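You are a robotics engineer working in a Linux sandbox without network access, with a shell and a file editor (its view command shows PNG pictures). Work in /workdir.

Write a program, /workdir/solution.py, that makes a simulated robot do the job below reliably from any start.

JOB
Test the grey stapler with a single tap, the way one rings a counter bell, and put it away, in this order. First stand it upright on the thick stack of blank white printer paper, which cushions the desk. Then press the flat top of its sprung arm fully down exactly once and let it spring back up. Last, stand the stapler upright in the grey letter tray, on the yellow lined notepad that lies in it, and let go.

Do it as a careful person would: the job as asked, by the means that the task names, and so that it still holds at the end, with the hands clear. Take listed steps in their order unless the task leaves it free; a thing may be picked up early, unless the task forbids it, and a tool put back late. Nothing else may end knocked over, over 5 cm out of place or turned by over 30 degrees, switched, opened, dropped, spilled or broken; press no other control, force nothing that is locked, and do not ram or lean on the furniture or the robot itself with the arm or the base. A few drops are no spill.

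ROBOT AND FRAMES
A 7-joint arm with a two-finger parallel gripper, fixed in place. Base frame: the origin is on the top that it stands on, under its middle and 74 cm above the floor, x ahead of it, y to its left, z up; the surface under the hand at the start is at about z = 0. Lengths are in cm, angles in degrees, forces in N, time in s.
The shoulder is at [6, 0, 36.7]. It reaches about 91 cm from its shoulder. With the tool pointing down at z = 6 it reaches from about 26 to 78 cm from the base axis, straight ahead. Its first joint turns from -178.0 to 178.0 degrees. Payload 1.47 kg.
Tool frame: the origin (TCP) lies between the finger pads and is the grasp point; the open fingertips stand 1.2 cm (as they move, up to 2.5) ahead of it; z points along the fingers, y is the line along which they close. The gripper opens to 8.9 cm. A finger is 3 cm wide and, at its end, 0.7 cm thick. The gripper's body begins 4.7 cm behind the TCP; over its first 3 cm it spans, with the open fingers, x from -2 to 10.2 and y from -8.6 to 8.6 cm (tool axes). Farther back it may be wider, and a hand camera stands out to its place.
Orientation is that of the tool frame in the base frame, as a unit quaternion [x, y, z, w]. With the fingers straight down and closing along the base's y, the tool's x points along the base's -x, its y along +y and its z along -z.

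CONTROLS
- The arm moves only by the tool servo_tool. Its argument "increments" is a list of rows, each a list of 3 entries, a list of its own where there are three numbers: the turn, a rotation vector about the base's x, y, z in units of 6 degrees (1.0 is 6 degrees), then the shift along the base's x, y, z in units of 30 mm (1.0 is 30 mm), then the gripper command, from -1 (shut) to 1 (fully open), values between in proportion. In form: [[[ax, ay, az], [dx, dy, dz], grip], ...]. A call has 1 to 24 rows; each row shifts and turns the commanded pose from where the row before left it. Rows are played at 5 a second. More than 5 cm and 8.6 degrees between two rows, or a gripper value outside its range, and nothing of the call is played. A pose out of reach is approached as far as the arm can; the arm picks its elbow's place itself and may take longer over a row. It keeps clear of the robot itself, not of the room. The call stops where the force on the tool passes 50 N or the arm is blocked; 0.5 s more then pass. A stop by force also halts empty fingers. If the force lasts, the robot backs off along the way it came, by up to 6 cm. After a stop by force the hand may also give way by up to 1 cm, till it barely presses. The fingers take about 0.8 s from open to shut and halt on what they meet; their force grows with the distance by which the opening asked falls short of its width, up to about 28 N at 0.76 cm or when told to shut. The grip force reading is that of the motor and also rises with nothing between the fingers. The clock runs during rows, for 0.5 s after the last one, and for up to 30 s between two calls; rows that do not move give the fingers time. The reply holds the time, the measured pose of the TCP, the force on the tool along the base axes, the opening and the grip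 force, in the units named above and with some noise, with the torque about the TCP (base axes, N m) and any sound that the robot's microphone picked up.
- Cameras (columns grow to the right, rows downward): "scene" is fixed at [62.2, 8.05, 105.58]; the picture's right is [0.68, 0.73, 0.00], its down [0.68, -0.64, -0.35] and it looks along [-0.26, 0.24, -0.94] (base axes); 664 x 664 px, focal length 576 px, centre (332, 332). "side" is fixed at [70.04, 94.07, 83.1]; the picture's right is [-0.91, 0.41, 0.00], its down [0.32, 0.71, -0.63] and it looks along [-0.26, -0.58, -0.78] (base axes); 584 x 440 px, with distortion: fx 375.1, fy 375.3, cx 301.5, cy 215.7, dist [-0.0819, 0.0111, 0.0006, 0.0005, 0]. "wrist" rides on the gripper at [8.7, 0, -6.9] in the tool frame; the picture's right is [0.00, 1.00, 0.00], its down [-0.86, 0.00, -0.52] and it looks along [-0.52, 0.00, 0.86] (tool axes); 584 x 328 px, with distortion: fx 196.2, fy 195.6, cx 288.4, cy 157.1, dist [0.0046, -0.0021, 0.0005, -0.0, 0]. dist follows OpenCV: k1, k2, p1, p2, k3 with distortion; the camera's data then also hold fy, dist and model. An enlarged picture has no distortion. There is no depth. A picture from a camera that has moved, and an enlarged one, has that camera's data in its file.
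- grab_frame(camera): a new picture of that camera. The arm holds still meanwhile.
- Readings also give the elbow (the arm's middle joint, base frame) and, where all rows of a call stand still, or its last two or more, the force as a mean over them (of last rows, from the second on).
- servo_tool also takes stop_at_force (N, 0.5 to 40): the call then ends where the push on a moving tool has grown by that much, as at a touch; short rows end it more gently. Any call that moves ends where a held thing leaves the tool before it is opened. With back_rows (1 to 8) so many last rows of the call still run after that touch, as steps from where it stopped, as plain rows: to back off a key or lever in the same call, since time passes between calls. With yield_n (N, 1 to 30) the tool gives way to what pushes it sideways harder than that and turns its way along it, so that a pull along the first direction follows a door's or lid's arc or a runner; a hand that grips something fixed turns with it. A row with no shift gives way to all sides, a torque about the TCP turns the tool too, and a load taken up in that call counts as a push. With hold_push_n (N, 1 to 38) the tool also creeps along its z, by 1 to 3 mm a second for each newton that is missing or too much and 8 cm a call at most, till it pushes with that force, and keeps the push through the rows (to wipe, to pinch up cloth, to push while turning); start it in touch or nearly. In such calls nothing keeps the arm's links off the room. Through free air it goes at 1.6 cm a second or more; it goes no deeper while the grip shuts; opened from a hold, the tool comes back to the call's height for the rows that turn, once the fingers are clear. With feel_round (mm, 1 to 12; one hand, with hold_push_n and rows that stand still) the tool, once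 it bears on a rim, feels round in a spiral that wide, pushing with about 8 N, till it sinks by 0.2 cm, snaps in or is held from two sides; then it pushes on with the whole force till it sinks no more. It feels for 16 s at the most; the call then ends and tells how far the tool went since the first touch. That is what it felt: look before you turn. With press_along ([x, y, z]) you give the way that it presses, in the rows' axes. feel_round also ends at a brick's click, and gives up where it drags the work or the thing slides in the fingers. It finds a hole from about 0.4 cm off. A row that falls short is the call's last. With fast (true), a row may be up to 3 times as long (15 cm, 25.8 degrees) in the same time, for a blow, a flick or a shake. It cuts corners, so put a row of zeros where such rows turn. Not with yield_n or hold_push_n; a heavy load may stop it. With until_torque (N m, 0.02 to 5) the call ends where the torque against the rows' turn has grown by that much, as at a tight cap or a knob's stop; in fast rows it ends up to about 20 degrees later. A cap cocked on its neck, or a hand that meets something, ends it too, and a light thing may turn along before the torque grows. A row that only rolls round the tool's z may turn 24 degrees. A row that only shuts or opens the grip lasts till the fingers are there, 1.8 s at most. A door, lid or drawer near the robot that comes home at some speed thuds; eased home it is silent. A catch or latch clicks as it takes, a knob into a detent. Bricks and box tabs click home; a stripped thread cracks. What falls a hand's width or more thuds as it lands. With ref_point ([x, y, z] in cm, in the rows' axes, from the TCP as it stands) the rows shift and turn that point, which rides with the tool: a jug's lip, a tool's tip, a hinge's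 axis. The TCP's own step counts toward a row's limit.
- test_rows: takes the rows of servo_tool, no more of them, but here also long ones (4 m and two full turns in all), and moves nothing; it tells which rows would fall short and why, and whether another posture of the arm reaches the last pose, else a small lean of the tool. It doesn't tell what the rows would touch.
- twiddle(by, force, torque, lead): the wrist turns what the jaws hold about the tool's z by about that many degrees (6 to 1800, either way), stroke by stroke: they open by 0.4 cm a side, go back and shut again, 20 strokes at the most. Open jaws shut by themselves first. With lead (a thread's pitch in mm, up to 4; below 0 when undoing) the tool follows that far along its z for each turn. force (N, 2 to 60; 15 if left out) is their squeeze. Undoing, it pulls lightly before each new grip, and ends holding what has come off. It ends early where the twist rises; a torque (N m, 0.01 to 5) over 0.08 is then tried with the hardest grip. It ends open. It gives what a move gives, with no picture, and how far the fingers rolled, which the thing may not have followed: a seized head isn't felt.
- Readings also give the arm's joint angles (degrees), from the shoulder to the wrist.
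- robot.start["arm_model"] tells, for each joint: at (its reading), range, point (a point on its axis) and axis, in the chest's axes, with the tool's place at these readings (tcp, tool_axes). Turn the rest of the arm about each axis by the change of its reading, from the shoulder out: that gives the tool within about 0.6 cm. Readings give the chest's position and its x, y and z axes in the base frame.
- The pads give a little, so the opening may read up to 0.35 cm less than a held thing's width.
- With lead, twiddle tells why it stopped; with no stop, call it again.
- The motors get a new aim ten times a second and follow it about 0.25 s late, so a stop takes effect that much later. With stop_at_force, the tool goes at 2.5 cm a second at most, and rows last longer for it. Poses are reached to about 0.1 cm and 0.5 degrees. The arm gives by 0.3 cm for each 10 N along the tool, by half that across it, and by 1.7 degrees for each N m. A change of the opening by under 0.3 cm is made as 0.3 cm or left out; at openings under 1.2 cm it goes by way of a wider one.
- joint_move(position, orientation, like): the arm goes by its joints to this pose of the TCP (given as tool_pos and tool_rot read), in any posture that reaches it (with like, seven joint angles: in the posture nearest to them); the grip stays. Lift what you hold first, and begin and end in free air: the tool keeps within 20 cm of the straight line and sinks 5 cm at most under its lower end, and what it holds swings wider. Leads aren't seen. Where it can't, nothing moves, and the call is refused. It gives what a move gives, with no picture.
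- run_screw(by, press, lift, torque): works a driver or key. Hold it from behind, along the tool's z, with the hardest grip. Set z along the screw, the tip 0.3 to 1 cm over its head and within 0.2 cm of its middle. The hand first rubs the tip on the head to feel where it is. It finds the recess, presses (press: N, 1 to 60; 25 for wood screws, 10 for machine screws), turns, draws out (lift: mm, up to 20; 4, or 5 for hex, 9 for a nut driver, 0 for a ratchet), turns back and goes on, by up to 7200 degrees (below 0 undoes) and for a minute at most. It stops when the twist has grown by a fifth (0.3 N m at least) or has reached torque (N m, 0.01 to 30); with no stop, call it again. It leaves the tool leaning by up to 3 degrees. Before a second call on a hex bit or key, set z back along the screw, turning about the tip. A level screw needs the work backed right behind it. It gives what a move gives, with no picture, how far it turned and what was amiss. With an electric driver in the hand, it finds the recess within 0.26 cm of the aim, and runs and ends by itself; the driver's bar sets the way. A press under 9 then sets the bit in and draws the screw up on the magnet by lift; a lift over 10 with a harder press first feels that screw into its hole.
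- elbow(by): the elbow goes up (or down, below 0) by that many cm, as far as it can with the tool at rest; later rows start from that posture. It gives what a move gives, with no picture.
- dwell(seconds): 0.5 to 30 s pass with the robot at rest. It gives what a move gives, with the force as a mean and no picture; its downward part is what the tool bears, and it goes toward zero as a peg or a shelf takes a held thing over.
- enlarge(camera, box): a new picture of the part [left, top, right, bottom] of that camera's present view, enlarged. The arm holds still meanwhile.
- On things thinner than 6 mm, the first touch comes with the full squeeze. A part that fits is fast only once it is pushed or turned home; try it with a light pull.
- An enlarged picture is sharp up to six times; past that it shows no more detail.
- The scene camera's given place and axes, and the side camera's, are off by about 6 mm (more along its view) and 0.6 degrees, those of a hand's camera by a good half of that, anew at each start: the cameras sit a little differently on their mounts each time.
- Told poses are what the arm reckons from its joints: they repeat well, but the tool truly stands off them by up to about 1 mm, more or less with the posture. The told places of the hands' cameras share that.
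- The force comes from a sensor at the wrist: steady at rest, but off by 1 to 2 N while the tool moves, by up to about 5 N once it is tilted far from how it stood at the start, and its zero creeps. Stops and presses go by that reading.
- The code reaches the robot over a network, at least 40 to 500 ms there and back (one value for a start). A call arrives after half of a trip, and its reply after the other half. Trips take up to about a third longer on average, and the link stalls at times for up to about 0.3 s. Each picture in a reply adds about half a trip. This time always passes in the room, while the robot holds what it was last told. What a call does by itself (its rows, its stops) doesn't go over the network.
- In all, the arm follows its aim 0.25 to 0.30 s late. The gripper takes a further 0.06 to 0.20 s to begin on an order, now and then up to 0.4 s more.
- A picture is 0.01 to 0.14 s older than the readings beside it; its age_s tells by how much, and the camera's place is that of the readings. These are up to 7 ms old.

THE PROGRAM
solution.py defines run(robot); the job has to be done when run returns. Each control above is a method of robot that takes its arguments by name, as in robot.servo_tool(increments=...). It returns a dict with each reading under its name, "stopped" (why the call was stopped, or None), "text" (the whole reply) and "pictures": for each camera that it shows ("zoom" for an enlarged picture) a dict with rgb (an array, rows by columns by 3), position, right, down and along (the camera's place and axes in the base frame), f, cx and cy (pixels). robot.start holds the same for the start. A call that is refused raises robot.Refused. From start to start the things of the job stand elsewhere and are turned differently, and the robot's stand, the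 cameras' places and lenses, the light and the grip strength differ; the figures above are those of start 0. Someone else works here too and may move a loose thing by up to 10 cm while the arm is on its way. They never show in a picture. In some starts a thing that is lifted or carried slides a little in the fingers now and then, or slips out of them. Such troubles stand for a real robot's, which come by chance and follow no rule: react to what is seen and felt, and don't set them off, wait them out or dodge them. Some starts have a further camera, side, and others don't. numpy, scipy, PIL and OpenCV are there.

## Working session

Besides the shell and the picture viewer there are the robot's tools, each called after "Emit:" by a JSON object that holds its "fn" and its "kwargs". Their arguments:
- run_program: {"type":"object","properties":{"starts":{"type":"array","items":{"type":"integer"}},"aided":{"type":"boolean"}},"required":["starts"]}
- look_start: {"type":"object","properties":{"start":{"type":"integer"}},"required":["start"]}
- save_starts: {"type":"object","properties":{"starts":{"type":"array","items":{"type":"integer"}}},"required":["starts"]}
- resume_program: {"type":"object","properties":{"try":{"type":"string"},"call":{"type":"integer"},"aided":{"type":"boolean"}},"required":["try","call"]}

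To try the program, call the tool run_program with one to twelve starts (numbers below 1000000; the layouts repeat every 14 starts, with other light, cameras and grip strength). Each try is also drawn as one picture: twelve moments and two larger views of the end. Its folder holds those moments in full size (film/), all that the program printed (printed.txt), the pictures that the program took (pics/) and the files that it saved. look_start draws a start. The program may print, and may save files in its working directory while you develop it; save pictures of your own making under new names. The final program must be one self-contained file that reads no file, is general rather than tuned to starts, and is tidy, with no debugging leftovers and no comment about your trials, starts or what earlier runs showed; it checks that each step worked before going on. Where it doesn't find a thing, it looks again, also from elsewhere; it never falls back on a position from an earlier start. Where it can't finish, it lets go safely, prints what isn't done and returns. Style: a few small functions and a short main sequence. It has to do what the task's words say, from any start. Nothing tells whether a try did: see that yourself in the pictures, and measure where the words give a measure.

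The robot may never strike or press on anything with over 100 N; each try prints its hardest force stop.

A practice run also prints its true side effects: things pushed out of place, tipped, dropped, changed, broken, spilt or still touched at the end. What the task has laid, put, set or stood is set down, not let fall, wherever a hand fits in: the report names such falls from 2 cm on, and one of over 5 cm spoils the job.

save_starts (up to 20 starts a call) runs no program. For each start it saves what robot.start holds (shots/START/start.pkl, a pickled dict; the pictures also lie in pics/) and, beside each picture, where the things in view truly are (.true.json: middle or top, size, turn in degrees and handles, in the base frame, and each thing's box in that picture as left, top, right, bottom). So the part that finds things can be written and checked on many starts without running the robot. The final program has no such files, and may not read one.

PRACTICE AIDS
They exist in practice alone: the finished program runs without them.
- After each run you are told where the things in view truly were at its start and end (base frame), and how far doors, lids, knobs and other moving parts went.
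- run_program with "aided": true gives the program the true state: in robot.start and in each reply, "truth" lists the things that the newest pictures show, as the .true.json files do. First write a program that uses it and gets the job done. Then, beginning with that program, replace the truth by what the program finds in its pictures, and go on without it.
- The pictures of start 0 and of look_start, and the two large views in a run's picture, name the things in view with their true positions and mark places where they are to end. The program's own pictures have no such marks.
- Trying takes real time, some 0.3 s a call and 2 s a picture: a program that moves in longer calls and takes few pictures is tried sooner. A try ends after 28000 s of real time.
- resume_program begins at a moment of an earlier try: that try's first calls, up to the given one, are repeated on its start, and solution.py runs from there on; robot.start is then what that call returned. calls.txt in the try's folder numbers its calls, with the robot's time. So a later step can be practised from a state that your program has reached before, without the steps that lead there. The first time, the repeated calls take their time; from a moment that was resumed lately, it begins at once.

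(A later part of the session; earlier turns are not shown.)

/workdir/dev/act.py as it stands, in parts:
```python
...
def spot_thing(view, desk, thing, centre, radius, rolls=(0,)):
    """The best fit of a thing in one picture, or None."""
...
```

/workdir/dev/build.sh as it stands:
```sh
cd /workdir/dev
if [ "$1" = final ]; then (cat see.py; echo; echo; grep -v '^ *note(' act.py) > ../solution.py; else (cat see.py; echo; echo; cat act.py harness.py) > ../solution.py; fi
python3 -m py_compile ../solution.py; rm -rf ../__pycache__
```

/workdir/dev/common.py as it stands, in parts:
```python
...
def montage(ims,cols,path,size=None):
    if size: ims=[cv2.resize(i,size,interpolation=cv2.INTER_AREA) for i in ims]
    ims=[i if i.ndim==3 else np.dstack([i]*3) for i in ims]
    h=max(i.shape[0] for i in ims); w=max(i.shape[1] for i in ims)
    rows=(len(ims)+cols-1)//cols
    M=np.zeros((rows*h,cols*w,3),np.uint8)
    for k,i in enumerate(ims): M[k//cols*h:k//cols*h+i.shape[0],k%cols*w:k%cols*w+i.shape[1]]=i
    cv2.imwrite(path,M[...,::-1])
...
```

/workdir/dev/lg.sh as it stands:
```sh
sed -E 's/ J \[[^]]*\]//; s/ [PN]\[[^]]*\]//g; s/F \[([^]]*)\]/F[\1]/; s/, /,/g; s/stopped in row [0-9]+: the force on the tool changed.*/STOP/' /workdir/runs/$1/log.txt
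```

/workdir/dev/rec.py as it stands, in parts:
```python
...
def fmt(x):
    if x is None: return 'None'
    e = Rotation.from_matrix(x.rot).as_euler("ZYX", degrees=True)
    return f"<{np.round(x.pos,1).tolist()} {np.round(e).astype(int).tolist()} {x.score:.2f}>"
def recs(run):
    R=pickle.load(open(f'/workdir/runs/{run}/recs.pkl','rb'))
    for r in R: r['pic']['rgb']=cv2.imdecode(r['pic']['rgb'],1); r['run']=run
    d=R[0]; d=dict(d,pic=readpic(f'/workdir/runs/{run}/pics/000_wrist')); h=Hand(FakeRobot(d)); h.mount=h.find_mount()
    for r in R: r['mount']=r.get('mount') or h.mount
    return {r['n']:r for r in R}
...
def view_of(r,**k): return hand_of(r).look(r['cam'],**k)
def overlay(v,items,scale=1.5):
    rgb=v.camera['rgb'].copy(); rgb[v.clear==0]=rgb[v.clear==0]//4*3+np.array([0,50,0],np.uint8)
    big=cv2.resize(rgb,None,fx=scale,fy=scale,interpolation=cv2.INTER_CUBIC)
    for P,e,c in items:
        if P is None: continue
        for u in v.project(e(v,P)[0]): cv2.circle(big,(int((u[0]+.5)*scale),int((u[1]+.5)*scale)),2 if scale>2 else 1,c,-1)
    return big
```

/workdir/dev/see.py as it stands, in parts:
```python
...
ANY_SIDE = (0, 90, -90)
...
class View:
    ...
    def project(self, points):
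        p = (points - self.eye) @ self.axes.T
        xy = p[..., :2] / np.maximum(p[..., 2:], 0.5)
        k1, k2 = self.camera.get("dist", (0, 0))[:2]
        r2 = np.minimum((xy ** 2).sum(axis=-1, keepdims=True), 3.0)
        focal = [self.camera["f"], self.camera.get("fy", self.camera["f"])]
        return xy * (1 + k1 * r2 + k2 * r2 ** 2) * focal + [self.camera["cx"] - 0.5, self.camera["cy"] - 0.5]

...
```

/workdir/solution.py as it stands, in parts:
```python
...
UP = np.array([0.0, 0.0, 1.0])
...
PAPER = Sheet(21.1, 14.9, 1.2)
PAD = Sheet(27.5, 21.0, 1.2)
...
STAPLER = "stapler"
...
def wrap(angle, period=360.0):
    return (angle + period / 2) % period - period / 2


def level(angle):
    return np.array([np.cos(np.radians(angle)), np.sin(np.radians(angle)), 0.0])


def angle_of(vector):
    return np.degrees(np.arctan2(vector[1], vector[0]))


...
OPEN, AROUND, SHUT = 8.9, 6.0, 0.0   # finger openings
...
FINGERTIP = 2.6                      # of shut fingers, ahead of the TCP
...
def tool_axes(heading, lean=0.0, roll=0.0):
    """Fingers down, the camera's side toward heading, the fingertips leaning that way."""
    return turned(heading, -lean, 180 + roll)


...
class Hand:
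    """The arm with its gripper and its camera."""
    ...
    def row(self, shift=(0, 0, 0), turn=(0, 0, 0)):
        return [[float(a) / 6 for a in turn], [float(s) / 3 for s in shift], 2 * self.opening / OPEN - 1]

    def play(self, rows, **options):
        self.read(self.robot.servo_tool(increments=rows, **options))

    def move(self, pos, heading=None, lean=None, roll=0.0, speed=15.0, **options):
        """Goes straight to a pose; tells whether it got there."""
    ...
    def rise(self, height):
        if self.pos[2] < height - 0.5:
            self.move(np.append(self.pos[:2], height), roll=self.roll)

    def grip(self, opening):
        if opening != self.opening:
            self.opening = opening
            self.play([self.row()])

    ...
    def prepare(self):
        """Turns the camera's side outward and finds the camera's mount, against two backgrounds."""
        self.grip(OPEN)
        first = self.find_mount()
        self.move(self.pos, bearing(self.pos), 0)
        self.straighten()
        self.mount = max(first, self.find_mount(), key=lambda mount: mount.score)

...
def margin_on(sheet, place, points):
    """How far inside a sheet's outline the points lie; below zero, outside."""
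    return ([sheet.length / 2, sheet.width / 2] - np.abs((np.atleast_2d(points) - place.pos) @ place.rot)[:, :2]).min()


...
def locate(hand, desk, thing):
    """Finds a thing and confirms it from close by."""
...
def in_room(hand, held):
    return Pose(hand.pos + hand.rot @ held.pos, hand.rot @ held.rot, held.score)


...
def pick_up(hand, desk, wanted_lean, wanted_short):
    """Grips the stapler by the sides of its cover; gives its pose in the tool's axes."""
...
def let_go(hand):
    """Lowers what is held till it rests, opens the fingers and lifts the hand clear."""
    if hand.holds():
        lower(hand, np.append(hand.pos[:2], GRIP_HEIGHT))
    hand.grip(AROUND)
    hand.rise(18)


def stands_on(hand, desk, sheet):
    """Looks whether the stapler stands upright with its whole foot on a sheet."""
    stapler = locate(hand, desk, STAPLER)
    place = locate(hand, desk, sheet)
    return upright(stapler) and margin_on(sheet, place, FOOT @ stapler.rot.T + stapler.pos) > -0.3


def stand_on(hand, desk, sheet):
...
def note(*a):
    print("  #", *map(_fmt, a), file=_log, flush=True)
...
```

```bash
cd /workdir/dev && grep -n "real run" ../runs/021_start54/log.txt; sed -E 's/ J \[[^]]*\]//' ../runs/021_start54/log.txt | grep -B12 "real run" | grep " move\|^[0-9]* move" | cut -c1-200
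cat > pre.py <<'E'

# ---- test set-up: moves the stapler to an awkward place first ----
def _run(robot):
    hand, desk = Hand(robot), {}
    hand.prepare(); locate(hand, desk, PAD); locate(hand, desk, PAPER)
    held = pick_up(hand, desk, 0, 0)
    paper = desk[PAPER]; way = (desk[STAPLER].pos - paper.pos) * [1, 1, 0]; way /= np.linalg.norm(way)
    edge = next(paper.pos + s * way for s in np.arange(0, 20, 0.2) if margin_on(PAPER, paper, paper.pos + s * way) < 0)
    k = int(round(paper.pos[0])) % 3
    spot, yaw = edge + (1.5, 3.0, 1.5)[k] * way, hand.heading + wrap(angle_of(way) + (0, 35, -55)[k] - hand.heading, 180)
    hand.move(np.append(hand.pos[:2], 9)); hand.move(spot - tool_axes(yaw, 0) @ held.pos + 2 * UP, yaw, 0)
    desk[STAPLER] = in_room(hand, held)
    let_go(hand)
    note("=== real run ===")
    note(stands_on(hand, desk, PAPER))
    stand_on(hand, desk, PAPER)
E
sh build.sh && cat pre.py >> ../solution.py && python3 -m py_compile ../solution.py; rm -rf ../__pycache__
```

```text
69:  # === real run ===
36 move 40.3 [39.0, 45.3, 9.0] h16 l-0 r-0 F [0.1, -0.1, -2.3] g 3.51 S[39.1, 45.3, 6.5] y17 t0 arm -0.0 P[50.9, 34.0] N[66.5, 53.8]  
37 move 42.3 [58.3, 43.8, 7.3] h53 l0 r-0 F [-0.7, -1.1, -1.8] g 3.51 S[58.3, 43.8, 4.8] y53 t1 arm -0.0 P[50.9, 34.0] N[73.4, 56.8]  
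38 move 43.1 [58.2, 43.9, 9.0] h53 l0 r0 F [-0.5, -0.4, -2.8] g 3.51 S[58.3, 43.9, 6.6] y53 t0 arm -0.0 P[50.9, 34.0] N[73.5, 56.9]  
39 move 44.1 [58.3, 43.8, 7.2] h54 l0 r-0 F [-0.3, -0.1, -2.5] g 3.51 S[58.3, 43.8, 4.8] y54 t1 arm -0.0 P[50.9, 34.0] N[73.5, 57.0]  
40 move 45.0 [58.3, 43.8, 9.0] h54 l-0 r0 F [0.4, -0.2, -2.2] g 3.51 S[58.4, 43.8, 6.6] y54 t0 arm -0.0 P[50.9, 34.0] N[73.6, 57.0]  
41 move 45.9 [58.2, 43.9, 7.2] h54 l-0 r-0 F [-0.3, 0.0, -2.7] g 3.51 S[58.2, 43.9, 4.8] y54 t1 arm -0.0 P[50.9, 34.0] N[73.6, 57.0]  
```

Emit:
{"fn": "run_program", "kwargs": {"starts": [54,47,43], "aided": true}}

```text
start 54: the program ran to its end; ended at 120 s after 88 calls; force stops 0; side effects: none; picture: runs/022_start54/film.png
truly, at the start (base frame, cm): stapler middle [32.2, 40.2, 1.6], turned 11.0 degrees; printer paper stack middle [50.9, 34.0, 0.6], turned -45.0 degrees; stapler arm middle [32.3, 40.3, 4.1], turned to -0.0 degrees (shut 0.0, open 9.0); letter tray top [67.2, 53.0, 0.4], turned -135.0 degrees; control key middle [57.4, 14.8, 0.6], slid to -0.0 (shut 0.0, open 0.1); left shift key middle [58.3, 12.9, 0.7], slid to -0.0 (shut 0.0, open 0.1); letter z key middle [56.3, 10.5, 0.7], slid to -0.0 (shut 0.0, open 0.1); booklet middle [47.8, 6.3, 0.7], its own corners [[38.5, -2.3, 0.3], [39.3, -2.5, 0.5], [44.0, 17.9, 0.1], [43.3, 18.1, 0.0]], 52% lying open
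truly, at the end (base frame, cm): stapler middle [51.0, 34.0, 2.8], turned 42.0 degrees; printer paper stack middle [50.9, 33.9, 0.6], turned -45.0 degrees; stapler arm middle [51.1, 34.1, 5.3], turned to -0.0 degrees (shut 0.0, open 9.0); letter tray top [67.2, 53.0, 0.4], turned -135.0 degrees; control key middle [57.4, 14.8, 0.6], slid to -0.0 (shut 0.0, open 0.1); function key middle [56.1, 13.2, 0.6], slid to -0.0 (shut 0.0, open 0.1); left shift key middle [58.3, 12.9, 0.7], slid to -0.0 (shut 0.0, open 0.1); caps lock key middle [60.0, 12.0, 0.8], slid to -0.0 (shut 0.0, open 0.1); letter z key middle [56.3, 10.5, 0.7], slid to -0.0 (shut 0.0, open 0.1); letter a key middle [58.4, 10.0, 0.8], slid to -0.0 (shut 0.0, open 0.1); letter tray middle [67.2, 53.0, 3.3], turned -135.0 degrees; tab key middle [61.6, 11.0, 0.9], slid to -0.0 (shut 0.0, open 0.1); notepad middle [66.5, 53.8, 0.8], turned -132.0 degrees; letter s key middle [57.1, 8.5, 0.8], slid to -0.0 (shut 0.0, open 0.1); letter q key middle [60.1, 9.2, 0.9], slid to -0.0 (shut 0.0, open 0.1); grave key middle [63.4, 10.1, 1.0], slid to -0.0 (shut 0.0, open 0.1)
truly, parts that move: stapler arm turns from 0 (shut) to 9 (open) degrees: -0 at the start, -0 to -0 on the way, -0 at the end; control key slides from 0 (shut) to 1 (open) mm: -0 at the start, -0 to -0 on the way, -0 at the end; left shift key slides from 0 (shut) to 1 (open) mm: -0 at the start, -0 to -0 on the way, -0 at the end; letter z key slides from 0 (shut) to 1 (open) mm: -0 at the start, -0 to -0 on the way, -0 at the end; caps lock key slides from 0 (shut) to 1 (open) mm: -0 at the start, -0 to -0 on the way, -0 at the end; tab key slides from 0 (shut) to 1 (open) mm: -0 at the start, -0 to -0 on the way, -0 at the end; letter a key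 slides from 0 (shut) to 1 (open) mm: -0 at the start, -0 to -0 on the way, -0 at the end; grave key slides from 0 (shut) to 1 (open) mm: -0 at the start, -0 to -0 on the way, -0 at the end

start 47: the program ran to its end; ended at 158 s after 123 calls; force stops 0; side effects: none; picture: runs/022_start47/film.png
truly, at the start (base frame, cm): stapler middle [31.4, 27.2, 1.6], turned -66.0 degrees; printer paper stack middle [48.6, 34.0, 0.6], turned 131.0 degrees; stapler arm middle [31.4, 27.0, 4.1], turned to -0.0 degrees (shut 0.0, open 9.0); letter tray top [67.2, 53.0, 0.4], turned -135.0 degrees
truly, at the end (base frame, cm): stapler middle [48.8, 34.2, 2.8], turned -137.0 degrees; printer paper stack middle [48.6, 34.0, 0.6], turned 130.0 degrees; stapler arm middle [48.7, 34.1, 5.3], turned to -0.0 degrees (shut 0.0, open 9.0); letter tray top [67.2, 53.0, 0.4], turned -135.0 degrees; control key middle [57.4, 14.8, 0.6], slid to -0.0 (shut 0.0, open 0.1); function key middle [56.1, 13.2, 0.6], slid to -0.0 (shut 0.0, open 0.1); left shift key middle [58.3, 12.9, 0.7], slid to -0.0 (shut 0.0, open 0.1); caps lock key middle [60.0, 12.0, 0.8], slid to -0.0 (shut 0.0, open 0.1); letter z key middle [56.3, 10.5, 0.7], slid to -0.0 (shut 0.0, open 0.1); letter x key middle [55.1, 9.0, 0.7], slid to -0.0 (shut 0.0, open 0.1); letter a key middle [58.4, 10.0, 0.8], slid to -0.0 (shut 0.0, open 0.1); letter tray middle [67.2, 53.0, 3.3], turned -135.0 degrees; notepad middle [66.5, 53.8, 0.8], turned -132.0 degrees; tab key middle [61.6, 11.0, 0.9], slid to -0.0 (shut 0.0, open 0.1); letter s key middle [57.1, 8.5, 0.8], slid to -0.0 (shut 0.0, open 0.1); letter q key middle [60.1, 9.2, 0.9], slid to -0.0 (shut 0.0, open 0.1)
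truly, parts that move: stapler arm turns from 0 (shut) to 9 (open) degrees: -0 at the start, -0 to 1.5 on the way, -0 at the end; control key slides from 0 (shut) to 1 (open) mm: -0 at the start, -0 to -0 on the way, -0 at the end; function key slides from 0 (shut) to 1 (open) mm: -0 at the start, -0 to -0 on the way, -0 at the end; left shift key slides from 0 (shut) to 1 (open) mm: -0 at the start, -0 to -0 on the way, -0 at the end; caps lock key slides from 0 (shut) to 1 (open) mm: -0 at the start, -0 to -0 on the way, -0 at the end; tab key slides from 0 (shut) to 1 (open) mm: -0 at the start, -0 to -0 on the way, -0 at the end; letter z key slides from 0 (shut) to 1 (open) mm: -0 at the start, -0 to -0 on the way, -0 at the end; grave key slides from 0 (shut) to 1 (open) mm: -0 at the start, -0 to -0 on the way, -0 at the end

start 43: the program crashed; ended at 84 s after 50 calls; force stops 0; side effects: stapler tipped; picture: runs/022_start43/film.png
truly, at the start (base frame, cm): stapler middle [24.5, 29.6, 1.6], turned -54.0 degrees; printer paper stack middle [43.8, 33.9, 0.6], turned -45.0 degrees; stapler arm middle [24.6, 29.5, 4.1], turned to -0.0 degrees (shut 0.0, open 9.0); letter tray top [60.1, 53.0, 0.4], turned -135.0 degrees; booklet middle [40.7, 6.3, 0.7], its own corners [[31.4, -2.3, 0.3], [32.2, -2.5, 0.5], [36.9, 17.9, 0.1], [36.2, 18.1, 0.0]], 52% lying open; note sheet middle [40.4, 4.7, 0.9], its own corners [[31.5, -1.7, 0.3], [44.5, -5.4, 1.2], [49.2, 11.1, 1.2], [36.3, 14.8, 0.1]], 100% lying open; control key middle [50.3, 14.8, 0.6], slid to -0.0 (shut 0.0, open 0.1); letter z key middle [49.2, 10.5, 0.7], slid to -0.0 (shut 0.0, open 0.1); left shift key middle [51.2, 12.9, 0.7], slid to -0.0 (shut 0.0, open 0.1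); letter d key middle [48.9, 7.1, 0.8], slid to -0.0 (shut 0.0, open 0.1); letter f key middle [47.6, 5.6, 0.8], slid to -0.0 (shut 0.0, open 0.1); letter s key middle [50.1, 8.5, 0.8], slid to -0.0 (shut 0.0, open 0.1); letter a key middle [51.3, 10.0, 0.8], slid to -0.0 (shut 0.0, open 0.1); caps lock key middle [53.0, 12.0, 0.8], slid to -0.0 (shut 0.0, open 0.1); letter e key middle [50.6, 6.2, 0.9], slid to -0.0 (shut 0.0, open 0.1); letter r key middle [49.4, 4.8, 0.9], slid to -0.0 (shut 0.0, open 0.1)
truly, at the end (base frame, cm): stapler middle [27.9, 28.3, 1.9], turned -41.0 degrees; printer paper stack middle [43.8, 34.0, 0.6], turned -45.0 degrees; stapler arm middle [26.4, 26.3, 1.8], turned to -0.0 degrees (shut 0.0, open 9.0); letter tray top [60.1, 53.0, 0.4], turned -135.0 degrees; laptop control key middle [78.5, 15.6, 4.9], slid to -0.0 (shut 0.0, open 0.1); laptop left shift key middle [79.7, 14.4, 5.3], slid to -0.0 (shut 0.0, open 0.1); laptop caps lock key middle [81.3, 14.4, 5.6], slid to -0.0 (shut 0.0, open 0.1); laptop tab key middle [82.8, 14.2, 6.0], slid to -0.0 (shut 0.0, open 0.1); laptop function key middle [77.9, 13.7, 4.9], slid to -0.0 (shut 0.0, open 0.1); laptop grave key middle [84.4, 14.2, 6.4], slid to -0.0 (shut 0.0, open 0.1); sticky notes middle [88.4, 41.0, 0.5], turned -140.0 degrees; laptop escape key middle [85.5, 13.4, 6.7], slid to -0.0 (shut 0.0, open 0.1); laptop number one key middle [84.0, 12.4, 6.4], slid to -0.0 (shut 0.0, open 0.1); laptop letter a key middle [80.6, 12.0, 5.6], slid to -0.0 (shut 0.0, open 0.1); laptop letter q key middle [82.2, 12.0, 6.0], slid to -0.0 (shut 0.0, open 0.1); laptop alt key middle [77.3, 11.8, 4.9], slid to -0.0 (shut 0.0, open 0.1)
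truly, parts that move: stapler arm turns from 0 (shut) to 9 (open) degrees: -0 at the start, -0 to -0 on the way, -0 at the end; control key slides from 0 (shut) to 1 (open) mm: -0 at the start, -0 to -0 on the way, -0 at the end; letter z key slides from 0 (shut) to 1 (open) mm: -0 at the start, -0 to -0 on the way, -0 at the end; left shift key slides from 0 (shut) to 1 (open) mm: -0 at the start, -0 to -0 on the way, -0 at the end; letter d key slides from 0 (shut) to 1 (open) mm: -0 at the start, -0 to -0 on the way, -0 at the end; letter f key slides from 0 (shut) to 1 (open) mm: -0 at the start, -0 to -0 on the way, -0 at the end; letter s key slides from 0 (shut) to 1 (open) mm: -0 at the start, -0 to -0 on the way, -0 at the end; letter a key slides from 0 (shut) to 1 (open) mm: -0 at the start, -0 to -0 on the way, -0 at the end
Traceback (most recent call last):
  File "solution.py", line 823, in run
    try: _run(_Spy(robot))
         ~~~~^^^^^^^^^^^^^
  File "solution.py", line 844, in _run
    stand_on(hand, desk, PAPER)
    ~~~~~~~~^^^^^^^^^^^^^^^^^^^
  File "solution.py", line 724, in stand_on
    set_down = deliver(hand, desk, sheet, pick_up(hand, desk, *plan(desk, sheet)[:2]))
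                                          ~~~~~~~^^^^^^^^^^^^^^^^^^^^^^^^^^^^^^^^^^^^
  File "solution.py", line 596, in pick_up
    raise Unfinished("the stapler lies on its side")
<run_path>.Unfinished: the stapler lies on its side
```

```bash
cd /workdir/dev && sh lg.sh 022_start47 | awk '/real run/{f=1} f' | grep -v "look wrist$" | cut -c1-150 | head -64; sh lg.sh 022_start43 | awk '/real run/{f=1} f' | cut -c1-150 | head -30; python3 - <<'E'
from rec import *
R=recs('022_start43'); ims=[]
for n in sorted(R)[-5:]:
    v=view_of(R[n]); c=np.array(R[n]['truth']['stapler']['centre']); f=spot_thing(v,{},STAPLER,c,6,ANY_SIDE); print(n,fmt(f),R[n]['truth']['stapler'],R[n]['truth']['stapler arm'] if n==max(R) else '')
    if R[n]['cam']=='wrist': ims.append(overlay(v,[(f,stapler_edges,(255,0,0))],1.5))
montage(ims[-2:],2,'m1.png')
E
```

```text
  # === real run ===
43 stands_on>locate>look_closely>look_down_on>move 52.2 [53.0,22.7,20.0] h74 l1 r-0 F[0.2,0.1,0.0] g 5.97 S[38.1,25.9,2.5] y-106 t8 arm -0.0  
  # spot stapler <[37.3,25.8,0.0] [78,0,0] 0.71>
45 stands_on>locate>look_closely>look_down_on>move 54.7 [48.7,34.3,20.0] h39 l5 r-0 F[-0.1,0.4,0.3] g 5.97 S[38.1,25.9,2.5] y-106 t8 arm -0.0  
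  # spot paper stack <[48.6,34.0,1.2] [41,0,0] 0.88>
  # False
47 locate>look_closely>look_down_on>move 55.7 [48.8,34.0,20.0] h39 l4 r-0 F[-0.1,0.2,0.0] g 5.97 S[38.1,25.9,2.5] y-106 t8 arm -0.0  
  # spot paper stack <[48.6,33.9,1.2] [41,0,0] 0.89>
49 pick_up>locate>look_closely>look_down_on>move 57.7 [52.3,24.1,20.1] h79 l2 r0 F[0.3,0.5,0.6] g 5.97 S[38.1,25.9,2.5] y-106 t8 arm -0.0  
  # spot stapler <[37.4,25.8,0.0] [77,0,0] 0.72>
  # grasp 0.0 0.0 -> 0.0 0.0
52 pick_up>move 60.4 [37.4,25.7,9.7] h77 l-0 r-0 F[0.2,-0.2,0.2] g 5.97 S[38.1,25.9,2.5] y-106 t8 arm -0.0  
  # spot stapler <[37.7,25.6,0.0] [75,0,0] 0.57>
  # still <[37.9,25.9,0.0] [72,0,0] 0.62> true <[38.3,26.0,0.9] [74,-7,-4] 0.00>
54 pick_up>move 65.1 [38.0,26.0,4.2] h77 l0 r-0 F[0.0,0.0,0.3] g 5.97 S[38.1,25.9,2.5] y-106 t8 arm -0.0  
  # spot stapler <[38.2,25.7,0.0] [72,0,0] 0.41>
  # still <[37.9,25.8,0.0] [73,0,0] 0.45> true <[38.3,26.0,0.9] [74,-7,-4] 0.00>
56 pick_up>grip 66.8 [38.1,25.9,4.3] h77 l0 r-0 F[1.0,-0.6,2.8] g 3.47 S[38.2,25.8,2.5] y-103 t7 arm 0.6  
  # settle <[37.7,26.1,0.0] [78,0,0] 0.39> <[0.1,-0.5,4.3] [-1,0,-180] 0.39> true <[0.1,0.1,3.4] [0,7,180] 0.00>
58 deliver>carry>move 68.3 [37.9,25.9,8.9] h77 l-0 r0 F[0.0,-0.1,-2.0] g 3.47 S[38.0,25.8,7.1] y-103 t7 arm -0.0  
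  # hold <[0.2,-0.5,4.2] [-1,0,-180] 0.38> <[-0.2,-0.5,4.2] [-1,3,-180] 0.42> true <[0.1,0.1,3.4] [0,7,180] 0.00>
60 deliver>let_go>lower>move 74.0 [38.0,25.9,4.4] h77 l-0 r0 F[0.3,0.0,-1.9] g 3.47 S[38.1,25.8,2.6] y-103 t7 arm -0.0 STOP
61 deliver>let_go>grip 75.2 [38.0,25.9,4.4] h77 l-0 r0 F[0.1,-0.1,0.3] g 5.97 S[38.0,25.9,2.4] y-103 t8 arm -0.0  
62 deliver>let_go>rise>move 76.8 [37.9,25.9,18.0] h77 l-0 r0 F[0.3,0.0,0.2] g 5.97 S[38.0,25.9,2.4] y-103 t8 arm -0.0  
63 stands_on>locate>look_closely>look_down_on>move 78.4 [52.5,24.1,20.0] h78 l2 r0 F[0.2,0.0,0.4] g 5.97 S[38.0,25.9,2.4] y-103 t8 arm -0.0  
  # spot stapler <[37.2,25.8,0.0] [81,0,0] 0.71>
65 stands_on>locate>look_closely>look_down_on>move 80.8 [48.8,34.0,20.0] h38 l4 r-0 F[0.3,-0.2,0.4] g 5.97 S[38.0,25.9,2.4] y-103 t8 arm -0.0  
  # spot paper stack <[48.6,34.0,1.2] [41,0,0] 0.89>
67 pick_up>locate>look_closely>look_down_on>move 83.1 [52.1,24.5,20.0] h81 l2 r0 F[0.4,0.1,0.4] g 5.97 S[38.0,25.9,2.4] y-103 t8 arm -0.0  
  # spot stapler <[37.3,25.8,0.0] [80,0,0] 0.71>
  # grasp 0.0 0.0 -> 0.0 0.0
70 pick_up>move 85.7 [37.3,25.8,9.7] h81 l-0 r-0 F[0.3,0.0,0.5] g 5.97 S[38.0,25.9,2.4] y-103 t8 arm -0.0  
  # spot stapler <[37.8,25.9,0.0] [75,0,0] 0.60>
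  # still <[37.7,25.8,0.0] [76,0,0] 0.62> true <[38.2,26.0,0.8] [77,-6,-5] 0.00>
72 pick_up>move 90.4 [37.6,25.8,4.2] h81 l-0 r-0 F[0.4,0.0,0.2] g 5.97 S[38.0,25.9,2.4] y-103 t8 arm -0.0  
  # spot stapler <[38.1,25.9,0.0] [76,0,0] 0.44>
  # still <[38.1,25.8,0.0] [76,0,0] 0.43> true <[38.2,26.0,0.8] [77,-6,-5] 0.00>
74 pick_up>grip 91.9 [37.7,25.8,4.3] h80 l-0 r-0 F[1.6,-0.1,2.7] g 3.47 S[37.9,25.9,2.5] y-100 t7 arm 0.7  
  # settle <[37.4,25.9,0.0] [82,0,0] 0.45> <[-0.0,-0.4,4.3] [-1,0,-180] 0.45> true <[0.3,0.2,3.4] [0,7,179] 0.00>
76 deliver>carry>move 93.3 [37.7,25.8,8.9] h80 l-0 r0 F[0.2,0.1,-2.0] g 3.47 S[37.8,25.8,7.1] y-100 t6 arm -0.0  
  # hold <[-0.1,-0.4,4.3] [-1,1,-180] 0.43> <[-0.1,-0.4,4.3] [-1,1,-180] 0.44> true <[0.2,0.2,3.5] [0,6,179] 0.00>
78 deliver>let_go>lower>move 99.0 [37.6,25.8,4.4] h81 l0 r-0 F[0.7,0.0,-2.0] g 3.47 S[37.8,25.8,2.5] y-100 t6 arm -0.0 STOP
79 deliver>let_go>grip 100.3 [37.6,25.8,4.4] h81 l0 r-0 F[0.7,0.0,0.2] g 5.97 S[37.7,25.9,2.4] y-100 t8 arm -0.0  
80 deliver>let_go>rise>move 101.9 [37.6,25.8,18.0] h81 l0 r-0 F[0.4,-0.3,0.0] g 5.97 S[37.7,25.9,2.4] y-100 t8 arm -0.0  
81 stands_on>locate>look_closely>look_down_on>move 103.5 [52.3,24.6,19.9] h82 l1 r0 F[0.4,0.0,0.4] g 5.97 S[37.7,25.9,2.4] y-100 t8 arm -0.0  
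  # spot stapler <[37.0,25.7,0.0] [84,0,0] 0.71>
83 stands_on>locate>look_closely>look_down_on>move 106.1 [48.8,34.1,20.1] h38 l5 r-0 F[0.5,0.2,0.4] g 5.97 S[37.7,25.9,2.4] y-100 t8 arm -0.0  
  # spot paper stack <[48.5,33.9,1.2] [41,0,0] 0.89>
85 pick_up>locate>look_closely>look_down_on>move 108.3 [52.0,25.4,20.0] h84 l2 r0 F[0.3,0.0,0.3] g 5.97 S[37.7,25.9,2.4] y-100 t8 arm -0.0  
  # spot stapler <[37.0,25.7,0.0] [84,0,0] 0.72>
  # grasp 0.0 0.0 -> 0.0 0.0
88 pick_up>move 111.0 [37.1,25.7,9.7] h84 l-0 r0 F[0.4,0.0,0.3] g 5.97 S[37.7,25.9,2.4] y-100 t8 arm -0.0  
  # spot stapler <[37.5,25.9,0.0] [79,0,0] 0.59>
  # still <[37.3,25.7,0.0] [82,0,0] 0.54> true <[37.9,26.0,0.8] [80,-6,-5] 0.00>
90 pick_up>move 115.8 [37.2,25.7,4.2] h84 l0 r0 F[0.7,0.1,0.3] g 5.97 S[37.7,25.9,2.4] y-100 t8 arm -0.0  
  # spot stapler <[37.2,25.7,0.0] [82,0,0] 0.51>
  # still <[37.2,25.6,0.0] [82,0,0] 0.48> true <[37.9,26.0,0.8] [80,-6,-5] 0.00>
92 pick_up>grip 117.3 [37.3,25.8,4.3] h84 l-0 r-1 F[2.2,0.3,2.2] g 3.55 S[37.7,25.9,2.4] y-97 t8 arm 0.1  
  # settle <[37.6,25.8,0.0] [82,0,0] 0.45> <[0.0,0.3,4.3] [2,0,-179] 0.45> true <[0.4,0.5,3.5] [1,6,176] 0.00>
94 deliver>carry>move 118.6 [37.2,25.7,8.9] h84 l-0 r0 F[0.5,0.1,-2.1] g 3.55 S[37.5,25.8,7.0] y-97 t7 arm -0.0  
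  # hold <[0.1,0.3,4.2] [2,-1,-179] 0.48> <[0.1,0.3,4.3] [2,-2,-179] 0.49> true <[0.3,0.3,3.5] [1,6,176] 0.00>
96 deliver>carry>move 120.9 [48.3,34.1,8.9] h42 l1 r-0 F[0.5,0.2,-2.0] g 3.47 S[48.6,34.2,6.9] y-138 t8 arm -0.0  
  # hold <[0.2,0.3,4.3] [2,-1,-179] 0.43> <[0.1,0.3,4.5] [2,-2,-179] 0.45> true <[0.4,0.1,3.6] [0,7,179] 0.00>
98 deliver>let_go>lower>move 125.3 [48.3,34.1,5.8] h42 l1 r-0 F[0.5,0.0,-2.0] g 3.47 S[48.6,34.2,3.8] y-138 t8 arm -0.0 STOP
  # === real run ===
34 stands_on>locate>look_closely>look_down_on>move 55.0 [40.6,42.2,20.0] h137 l5 r0 F[-0.5,0.1,-0.5] g 5.95 S[27.9,28.3,1.9] y-41 t91 arm -0.0  
35 stands_on>locate>look_closely>look_down_on>look wrist
  # spot stapler <[28.2,28.8,1.9] [137,0,90] 0.52>
36 stands_on>locate>look_closely>look_down_on>move 59.6 [45.0,35.3,20.0] h42 l1 r-0 F[0.0,0.1,-0.1] g 5.95 S[27.9,28.3,1.9] y-41 t91 arm -0.0  
37 stands_on>locate>look_closely>look_down_on>look wrist
  # spot paper stack <[43.8,34.2,1.2] [45,0,0] 0.87>
  # False
38 locate>look_closely>look_down_on>move 61.2 [44.8,35.0,20.0] h42 l1 r-0 F[-0.2,-0.2,0.1] g 5.95 S[27.9,28.3,1.9] y-41 t91 arm -0.0  
39 locate>look_closely>look_down_on>look wrist
  # spot paper stack <[43.9,34.2,1.2] [45,0,0] 0.86>
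40 pick_up>locate>look_closely>look_down_on>move 65.6 [37.6,40.6,20.0] h137 l2 r0 F[0.2,0.1,0.3] g 5.95 S[27.9,28.3,1.9] y-41 t91 arm -0.0  
41 pick_up>locate>look_closely>look_down_on>look wrist
  # spot stapler None
42 pick_up>locate>guesses>look scene
  # spot stapler <[9.6,40.5,1.9] [-135,0,-90] 0.31>
43 pick_up>locate>guesses>look side
  # spot stapler <[80.1,43.8,1.9] [-23,0,90] 0.41>
44 pick_up>locate>guesses>look wrist
  # spot stapler <[81.1,42.5,1.9] [-151,0,90] 0.45>
45 pick_up>locate>look_closely>look_down_on>move 75.9 [81.0,25.4,20.0] h29 l30 r0 F[0.4,0.2,-0.7] g 5.95 S[27.9,28.3,1.9] y-41 t91 arm -0.0  
46 pick_up>locate>look_closely>look_down_on>look wrist
  # spot stapler None
47 pick_up>locate>look_closely>look_down_on>move 79.5 [68.3,32.5,20.1] h-23 l25 r-0 F[0.3,0.5,0.0] g 5.95 S[27.9,28.3,1.9] y-41 t91 arm -0.0  
48 pick_up>locate>look_closely>look_down_on>look wrist
  # spot stapler <[75.1,49.2,1.9] [34,0,90] 0.40>
49 pick_up>locate>look_closely>look_down_on>move 83.2 [76.7,32.2,19.9] h34 l30 r0 F[0.4,0.0,-0.7] g 5.95 S[27.9,28.3,1.9] y-41 t91 arm -0.0  
50 pick_up>locate>look_closely>look_down_on>look wrist
  # spot stapler <[73.1,47.9,1.9] [-133,0,-90] 0.54>
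Traceback (most recent call last):
43 <[27.6, 29.8, 1.9] [-32, 0, 90] 0.50> {'name': 'stapler', 'centre': [27.9, 28.3, 1.9], 'size': [15.0, 3.8, 3.2], 'yaw': -41.0, 'tilt': 91, 'foot_top_z': [-0.1, 3.8]} 
44 <[27.1, 28.1, 1.9] [124, 0, 90] 0.33> {'name': 'stapler', 'centre': [27.9, 28.3, 1.9], 'size': [15.0, 3.8, 3.2], 'yaw': -41.0, 'tilt': 91, 'foot_top_z': [-0.1, 3.8]} 
46 None {'name': 'stapler', 'centre': [27.9, 28.3, 1.9], 'size': [15.0, 3.8, 3.2], 'yaw': -41.0, 'tilt': 91, 'foot_top_z': [-0.1, 3.8]} 
48 None {'name': 'stapler', 'centre': [27.9, 28.3, 1.9], 'size': [15.0, 3.8, 3.2], 'yaw': -41.0, 'tilt': 91, 'foot_top_z': [-0.1, 3.8]} 
50 None {'name': 'stapler', 'centre': [27.9, 28.3, 1.9], 'size': [15.0, 3.8, 3.2], 'yaw': -41.0, 'tilt': 91, 'foot_top_z': [-0.1, 3.8]} {'name': 'stapler arm', 'centre': [26.4, 26.3, 1.8], 'handles': [[22.3, 27.9, 1.8]], 'moves': 'turns', 'axis': [0.02, 0.02, -1.0], 'pivot': [31.8, 23.8, 1.9], 'now': -0.0, 'shut_open': [0.0, 9.0]}
```

View /workdir/dev/m1.png

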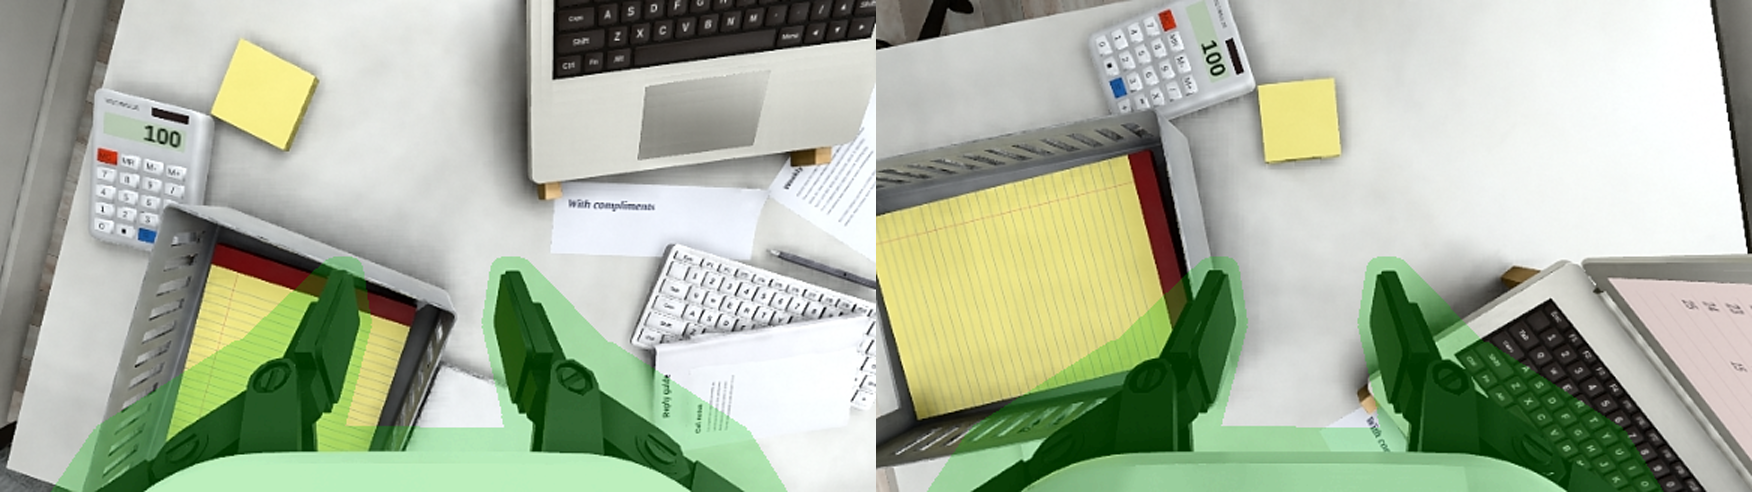

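```bash
cd /workdir/dev && python3 - <<'E'
from rec import *
R=recs('022_start43'); ims=[]
def crop(r,s=3,w=130):
    v=view_of(r); c=v.project(np.array(r['truth']['stapler']['centre'])).astype(int)
    im=cv2.copyMakeBorder(r['pic']['rgb'],w,w,w,w,0)[c[1]+w//2-20:c[1]+w+w//2+20, c[0]+w//2-20:c[0]+w+w//2+20]
    return cv2.resize(im,None,fx=s,fy=s,interpolation=cv2.INTER_CUBIC)
for n in (35,41,42): ims.append(crop(R[n]))
R=recs('020_start49')
for n in (96,104,132): ims.append(crop(R[n]))
montage(ims,3,'m1.png')
E
```

```text
(no output)
```

View /workdir/dev/m1.png

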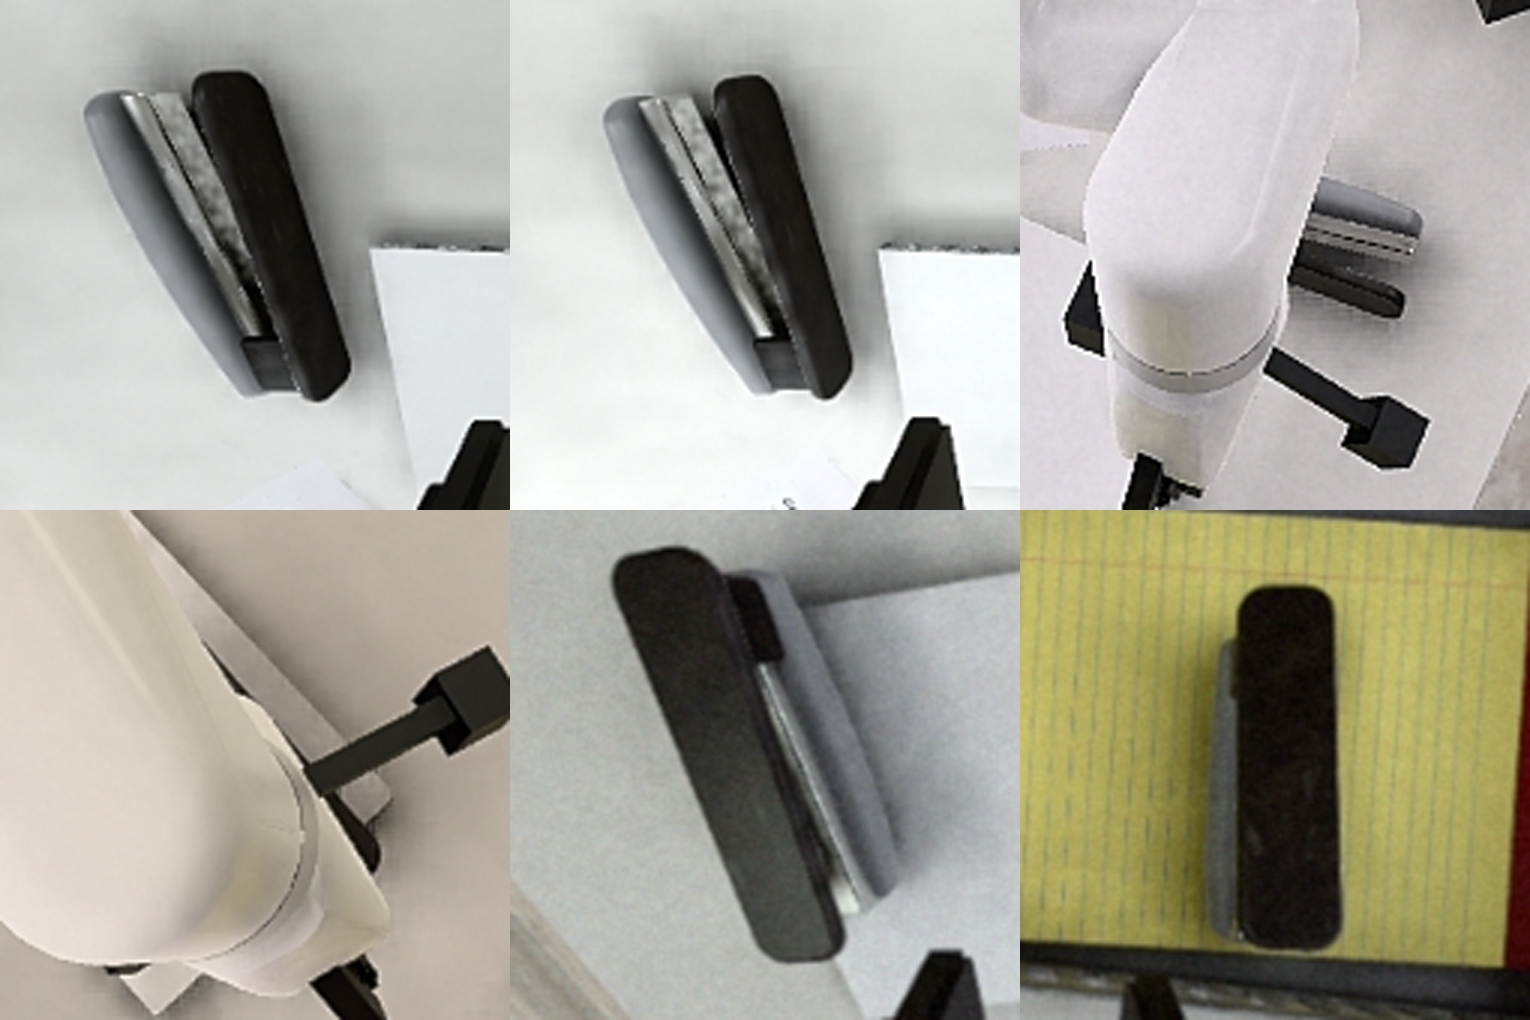

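```bash
cd /workdir/dev && cat > exp.py <<'E'

def _run(robot):
    hand = Hand(robot)
    zs = level(-41 - 90); pos = np.array([27.9, 28.3, 1.9]) - 1.6 * zs
    top = pos + 1.9 * UP + 0.8 * zs + FINGERTIP * UP
    hand.rise(18); hand.grip(SHUT)
    hand.move(top + 1.5 * UP, 139, 0)
    hand.move(top - 1.5 * UP, speed=1.0, stop_at_force=2)
    for _ in range(6):
        hand.play([hand.row(-0.2 * zs)] * 5, hold_push_n=5)
    hand.rise(18)
E
sh build.sh && cat exp.py >> ../solution.py; sed -n 33,35p ../runs/022_start43/calls.txt | cut -c1-100
```

```text
33 52.9 s servo_tool
34 55.0 s servo_tool
35 55.3 s grab_frame
```

Emit:
{"fn": "resume_program", "kwargs": {"try": "022_start43", "call": 34, "aided": true}}

```text
start 43: the program ran to its end; ended at 76 s after 10 calls; force stops 0; side effects: none; picture: runs/023_start43/film.png
truly, at the start (base frame, cm): stapler middle [24.5, 29.6, 1.6], turned -54.0 degrees; printer paper stack middle [43.8, 33.9, 0.6], turned -45.0 degrees; stapler arm middle [24.6, 29.5, 4.1], turned to -0.0 degrees (shut 0.0, open 9.0); letter tray top [60.1, 53.0, 0.4], turned -135.0 degrees; booklet middle [40.7, 6.3, 0.7], its own corners [[31.4, -2.3, 0.3], [32.2, -2.5, 0.5], [36.9, 17.9, 0.1], [36.2, 18.1, 0.0]], 52% lying open; note sheet middle [40.4, 4.7, 0.9], its own corners [[31.5, -1.7, 0.3], [44.5, -5.4, 1.2], [49.2, 11.1, 1.2], [36.3, 14.8, 0.1]], 100% lying open; control key middle [50.3, 14.8, 0.6], slid to -0.0 (shut 0.0, open 0.1); letter z key middle [49.2, 10.5, 0.7], slid to -0.0 (shut 0.0, open 0.1); left shift key middle [51.2, 12.9, 0.7], slid to -0.0 (shut 0.0, open 0.1); letter d key middle [48.9, 7.1, 0.8], slid to -0.0 (shut 0.0, open 0.1); letter f key middle [47.6, 5.6, 0.8], slid to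 -0.0 (shut 0.0, open 0.1); letter s key middle [50.1, 8.5, 0.8], slid to -0.0 (shut 0.0, open 0.1); letter a key middle [51.3, 10.0, 0.8], slid to -0.0 (shut 0.0, open 0.1); caps lock key middle [53.0, 12.0, 0.8], slid to -0.0 (shut 0.0, open 0.1); letter e key middle [50.6, 6.2, 0.9], slid to -0.0 (shut 0.0, open 0.1); letter r key middle [49.4, 4.8, 0.9], slid to -0.0 (shut 0.0, open 0.1)
truly, at the end (base frame, cm): stapler middle [29.8, 30.5, 2.2], turned -41.0 degrees; printer paper stack middle [44.1, 34.2, 0.6], turned -45.0 degrees; stapler arm middle [29.3, 29.7, 4.5], turned to -0.0 degrees (shut 0.0, open 9.0); letter tray top [60.1, 53.0, 0.4], turned -135.0 degrees; control key middle [50.3, 14.8, 0.6], slid to -0.0 (shut 0.0, open 0.1); left shift key middle [51.2, 12.9, 0.7], slid to -0.0 (shut 0.0, open 0.1); letter z key middle [49.2, 10.5, 0.7], slid to -0.0 (shut 0.0, open 0.1); booklet middle [40.7, 6.3, 0.7], its own corners [[31.4, -2.3, 0.3], [32.2, -2.5, 0.5], [36.9, 17.9, 0.1], [36.2, 18.1, 0.0]], 52% lying open; caps lock key middle [53.0, 12.0, 0.8], slid to -0.0 (shut 0.0, open 0.1); note sheet middle [40.4, 4.7, 0.9], its own corners [[31.5, -1.7, 0.3], [44.5, -5.4, 1.2], [49.2, 11.1, 1.2], [36.3, 14.8, 0.1]], 100% lying open; letter a key middle [51.3, 10.0, 0.8], slid to -0.0 (shut 0.0, open 0.1); letter s key middle [50.1, 8.5, 0.8], slid to -0.0 (shut 0.0, open 0.1); letter d key middle [48.9, 7.1, 0.8], slid to -0.0 (shut 0.0, open 0.1); tab key middle [54.6, 11.0, 0.9], slid to -0.0 (shut 0.0, open 0.1); letter f key middle [47.6, 5.6, 0.8], slid to -0.0 (shut 0.0, open 0.1); letter q key middle [53.1, 9.1, 0.9], slid to -0.0 (shut 0.0, open 0.1)
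truly, parts that move: stapler arm turns from 0 (shut) to 9 (open) degrees: -0 at the start, -0 to -0 on the way, -0 at the end; control key slides from 0 (shut) to 1 (open) mm: -0 at the start, -0 to -0 on the way, -0 at the end; letter z key slides from 0 (shut) to 1 (open) mm: -0 at the start, -0 to -0 on the way, -0 at the end; left shift key slides from 0 (shut) to 1 (open) mm: -0 at the start, -0 to -0 on the way, -0 at the end; letter d key slides from 0 (shut) to 1 (open) mm: -0 at the start, -0 to -0 on the way, -0 at the end; letter f key slides from 0 (shut) to 1 (open) mm: -0 at the start, -0 to -0 on the way, -0 at the end; letter s key slides from 0 (shut) to 1 (open) mm: -0 at the start, -0 to -0 on the way, -0 at the end; letter a key slides from 0 (shut) to 1 (open) mm: -0 at the start, -0 to -0 on the way, -0 at the end
```

```bash
cd /workdir/dev && sh lg.sh 023_start43 | cut -c1-150
```

```text
1 grip 56.6 [40.6,42.2,20.0] h137 l5 r-0 F[0.1,-0.2,0.0] g 0.0 S[27.9,28.3,1.9] y-41 t91 arm -0.0  
2 move 59.3 [28.4,28.9,7.9] h139 l0 r0 F[0.1,-0.7,0.3] g 0.0 S[27.9,28.3,1.9] y-41 t91 arm -0.0  
3 move 62.3 [28.5,28.9,6.2] h139 l-0 r0 F[0.1,-0.6,0.7] g 0.0 S[27.9,28.3,1.9] y-41 t91 arm -0.0 STOP
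4  64.1 [29.1,29.7,6.1] h139 l-0 r-0 F[-0.3,-0.8,3.0] g 0.0 S[28.3,28.7,2.2] y-41 t76 arm -0.0  
5  66.0 [29.8,30.4,6.0] h139 l-0 r-0 F[-0.7,0.0,2.1] g 0.0 S[28.7,29.2,2.4] y-41 t61 arm -0.0  
6  67.8 [30.4,31.2,5.5] h139 l-0 r-0 F[0.3,-0.1,0.8] g 0.0 S[29.1,29.7,2.4] y-41 t44 arm -0.0  
7  69.8 [31.0,31.9,4.7] h139 l-0 r0 F[0.0,0.2,0.2] g 0.0 S[29.7,30.3,2.2] y-41 t25 arm -0.0  
8  71.8 [31.7,32.6,4.4] h139 l-0 r0 F[-0.2,0.0,0.1] g 0.0 S[29.8,30.5,2.2] y-41 t25 arm -0.0  
9  73.6 [32.4,33.4,3.6] h139 l-0 r0 F[-2.3,-3.0,9.4] g 0.0 S[29.8,30.5,2.2] y-41 t23 arm -0.0  
10 rise>move 75.5 [32.3,33.4,17.8] h139 l-0 r-0 F[0.1,-0.2,-0.1] g 0.0 S[29.8,30.5,2.2] y-41 t23 arm -0.0  
```

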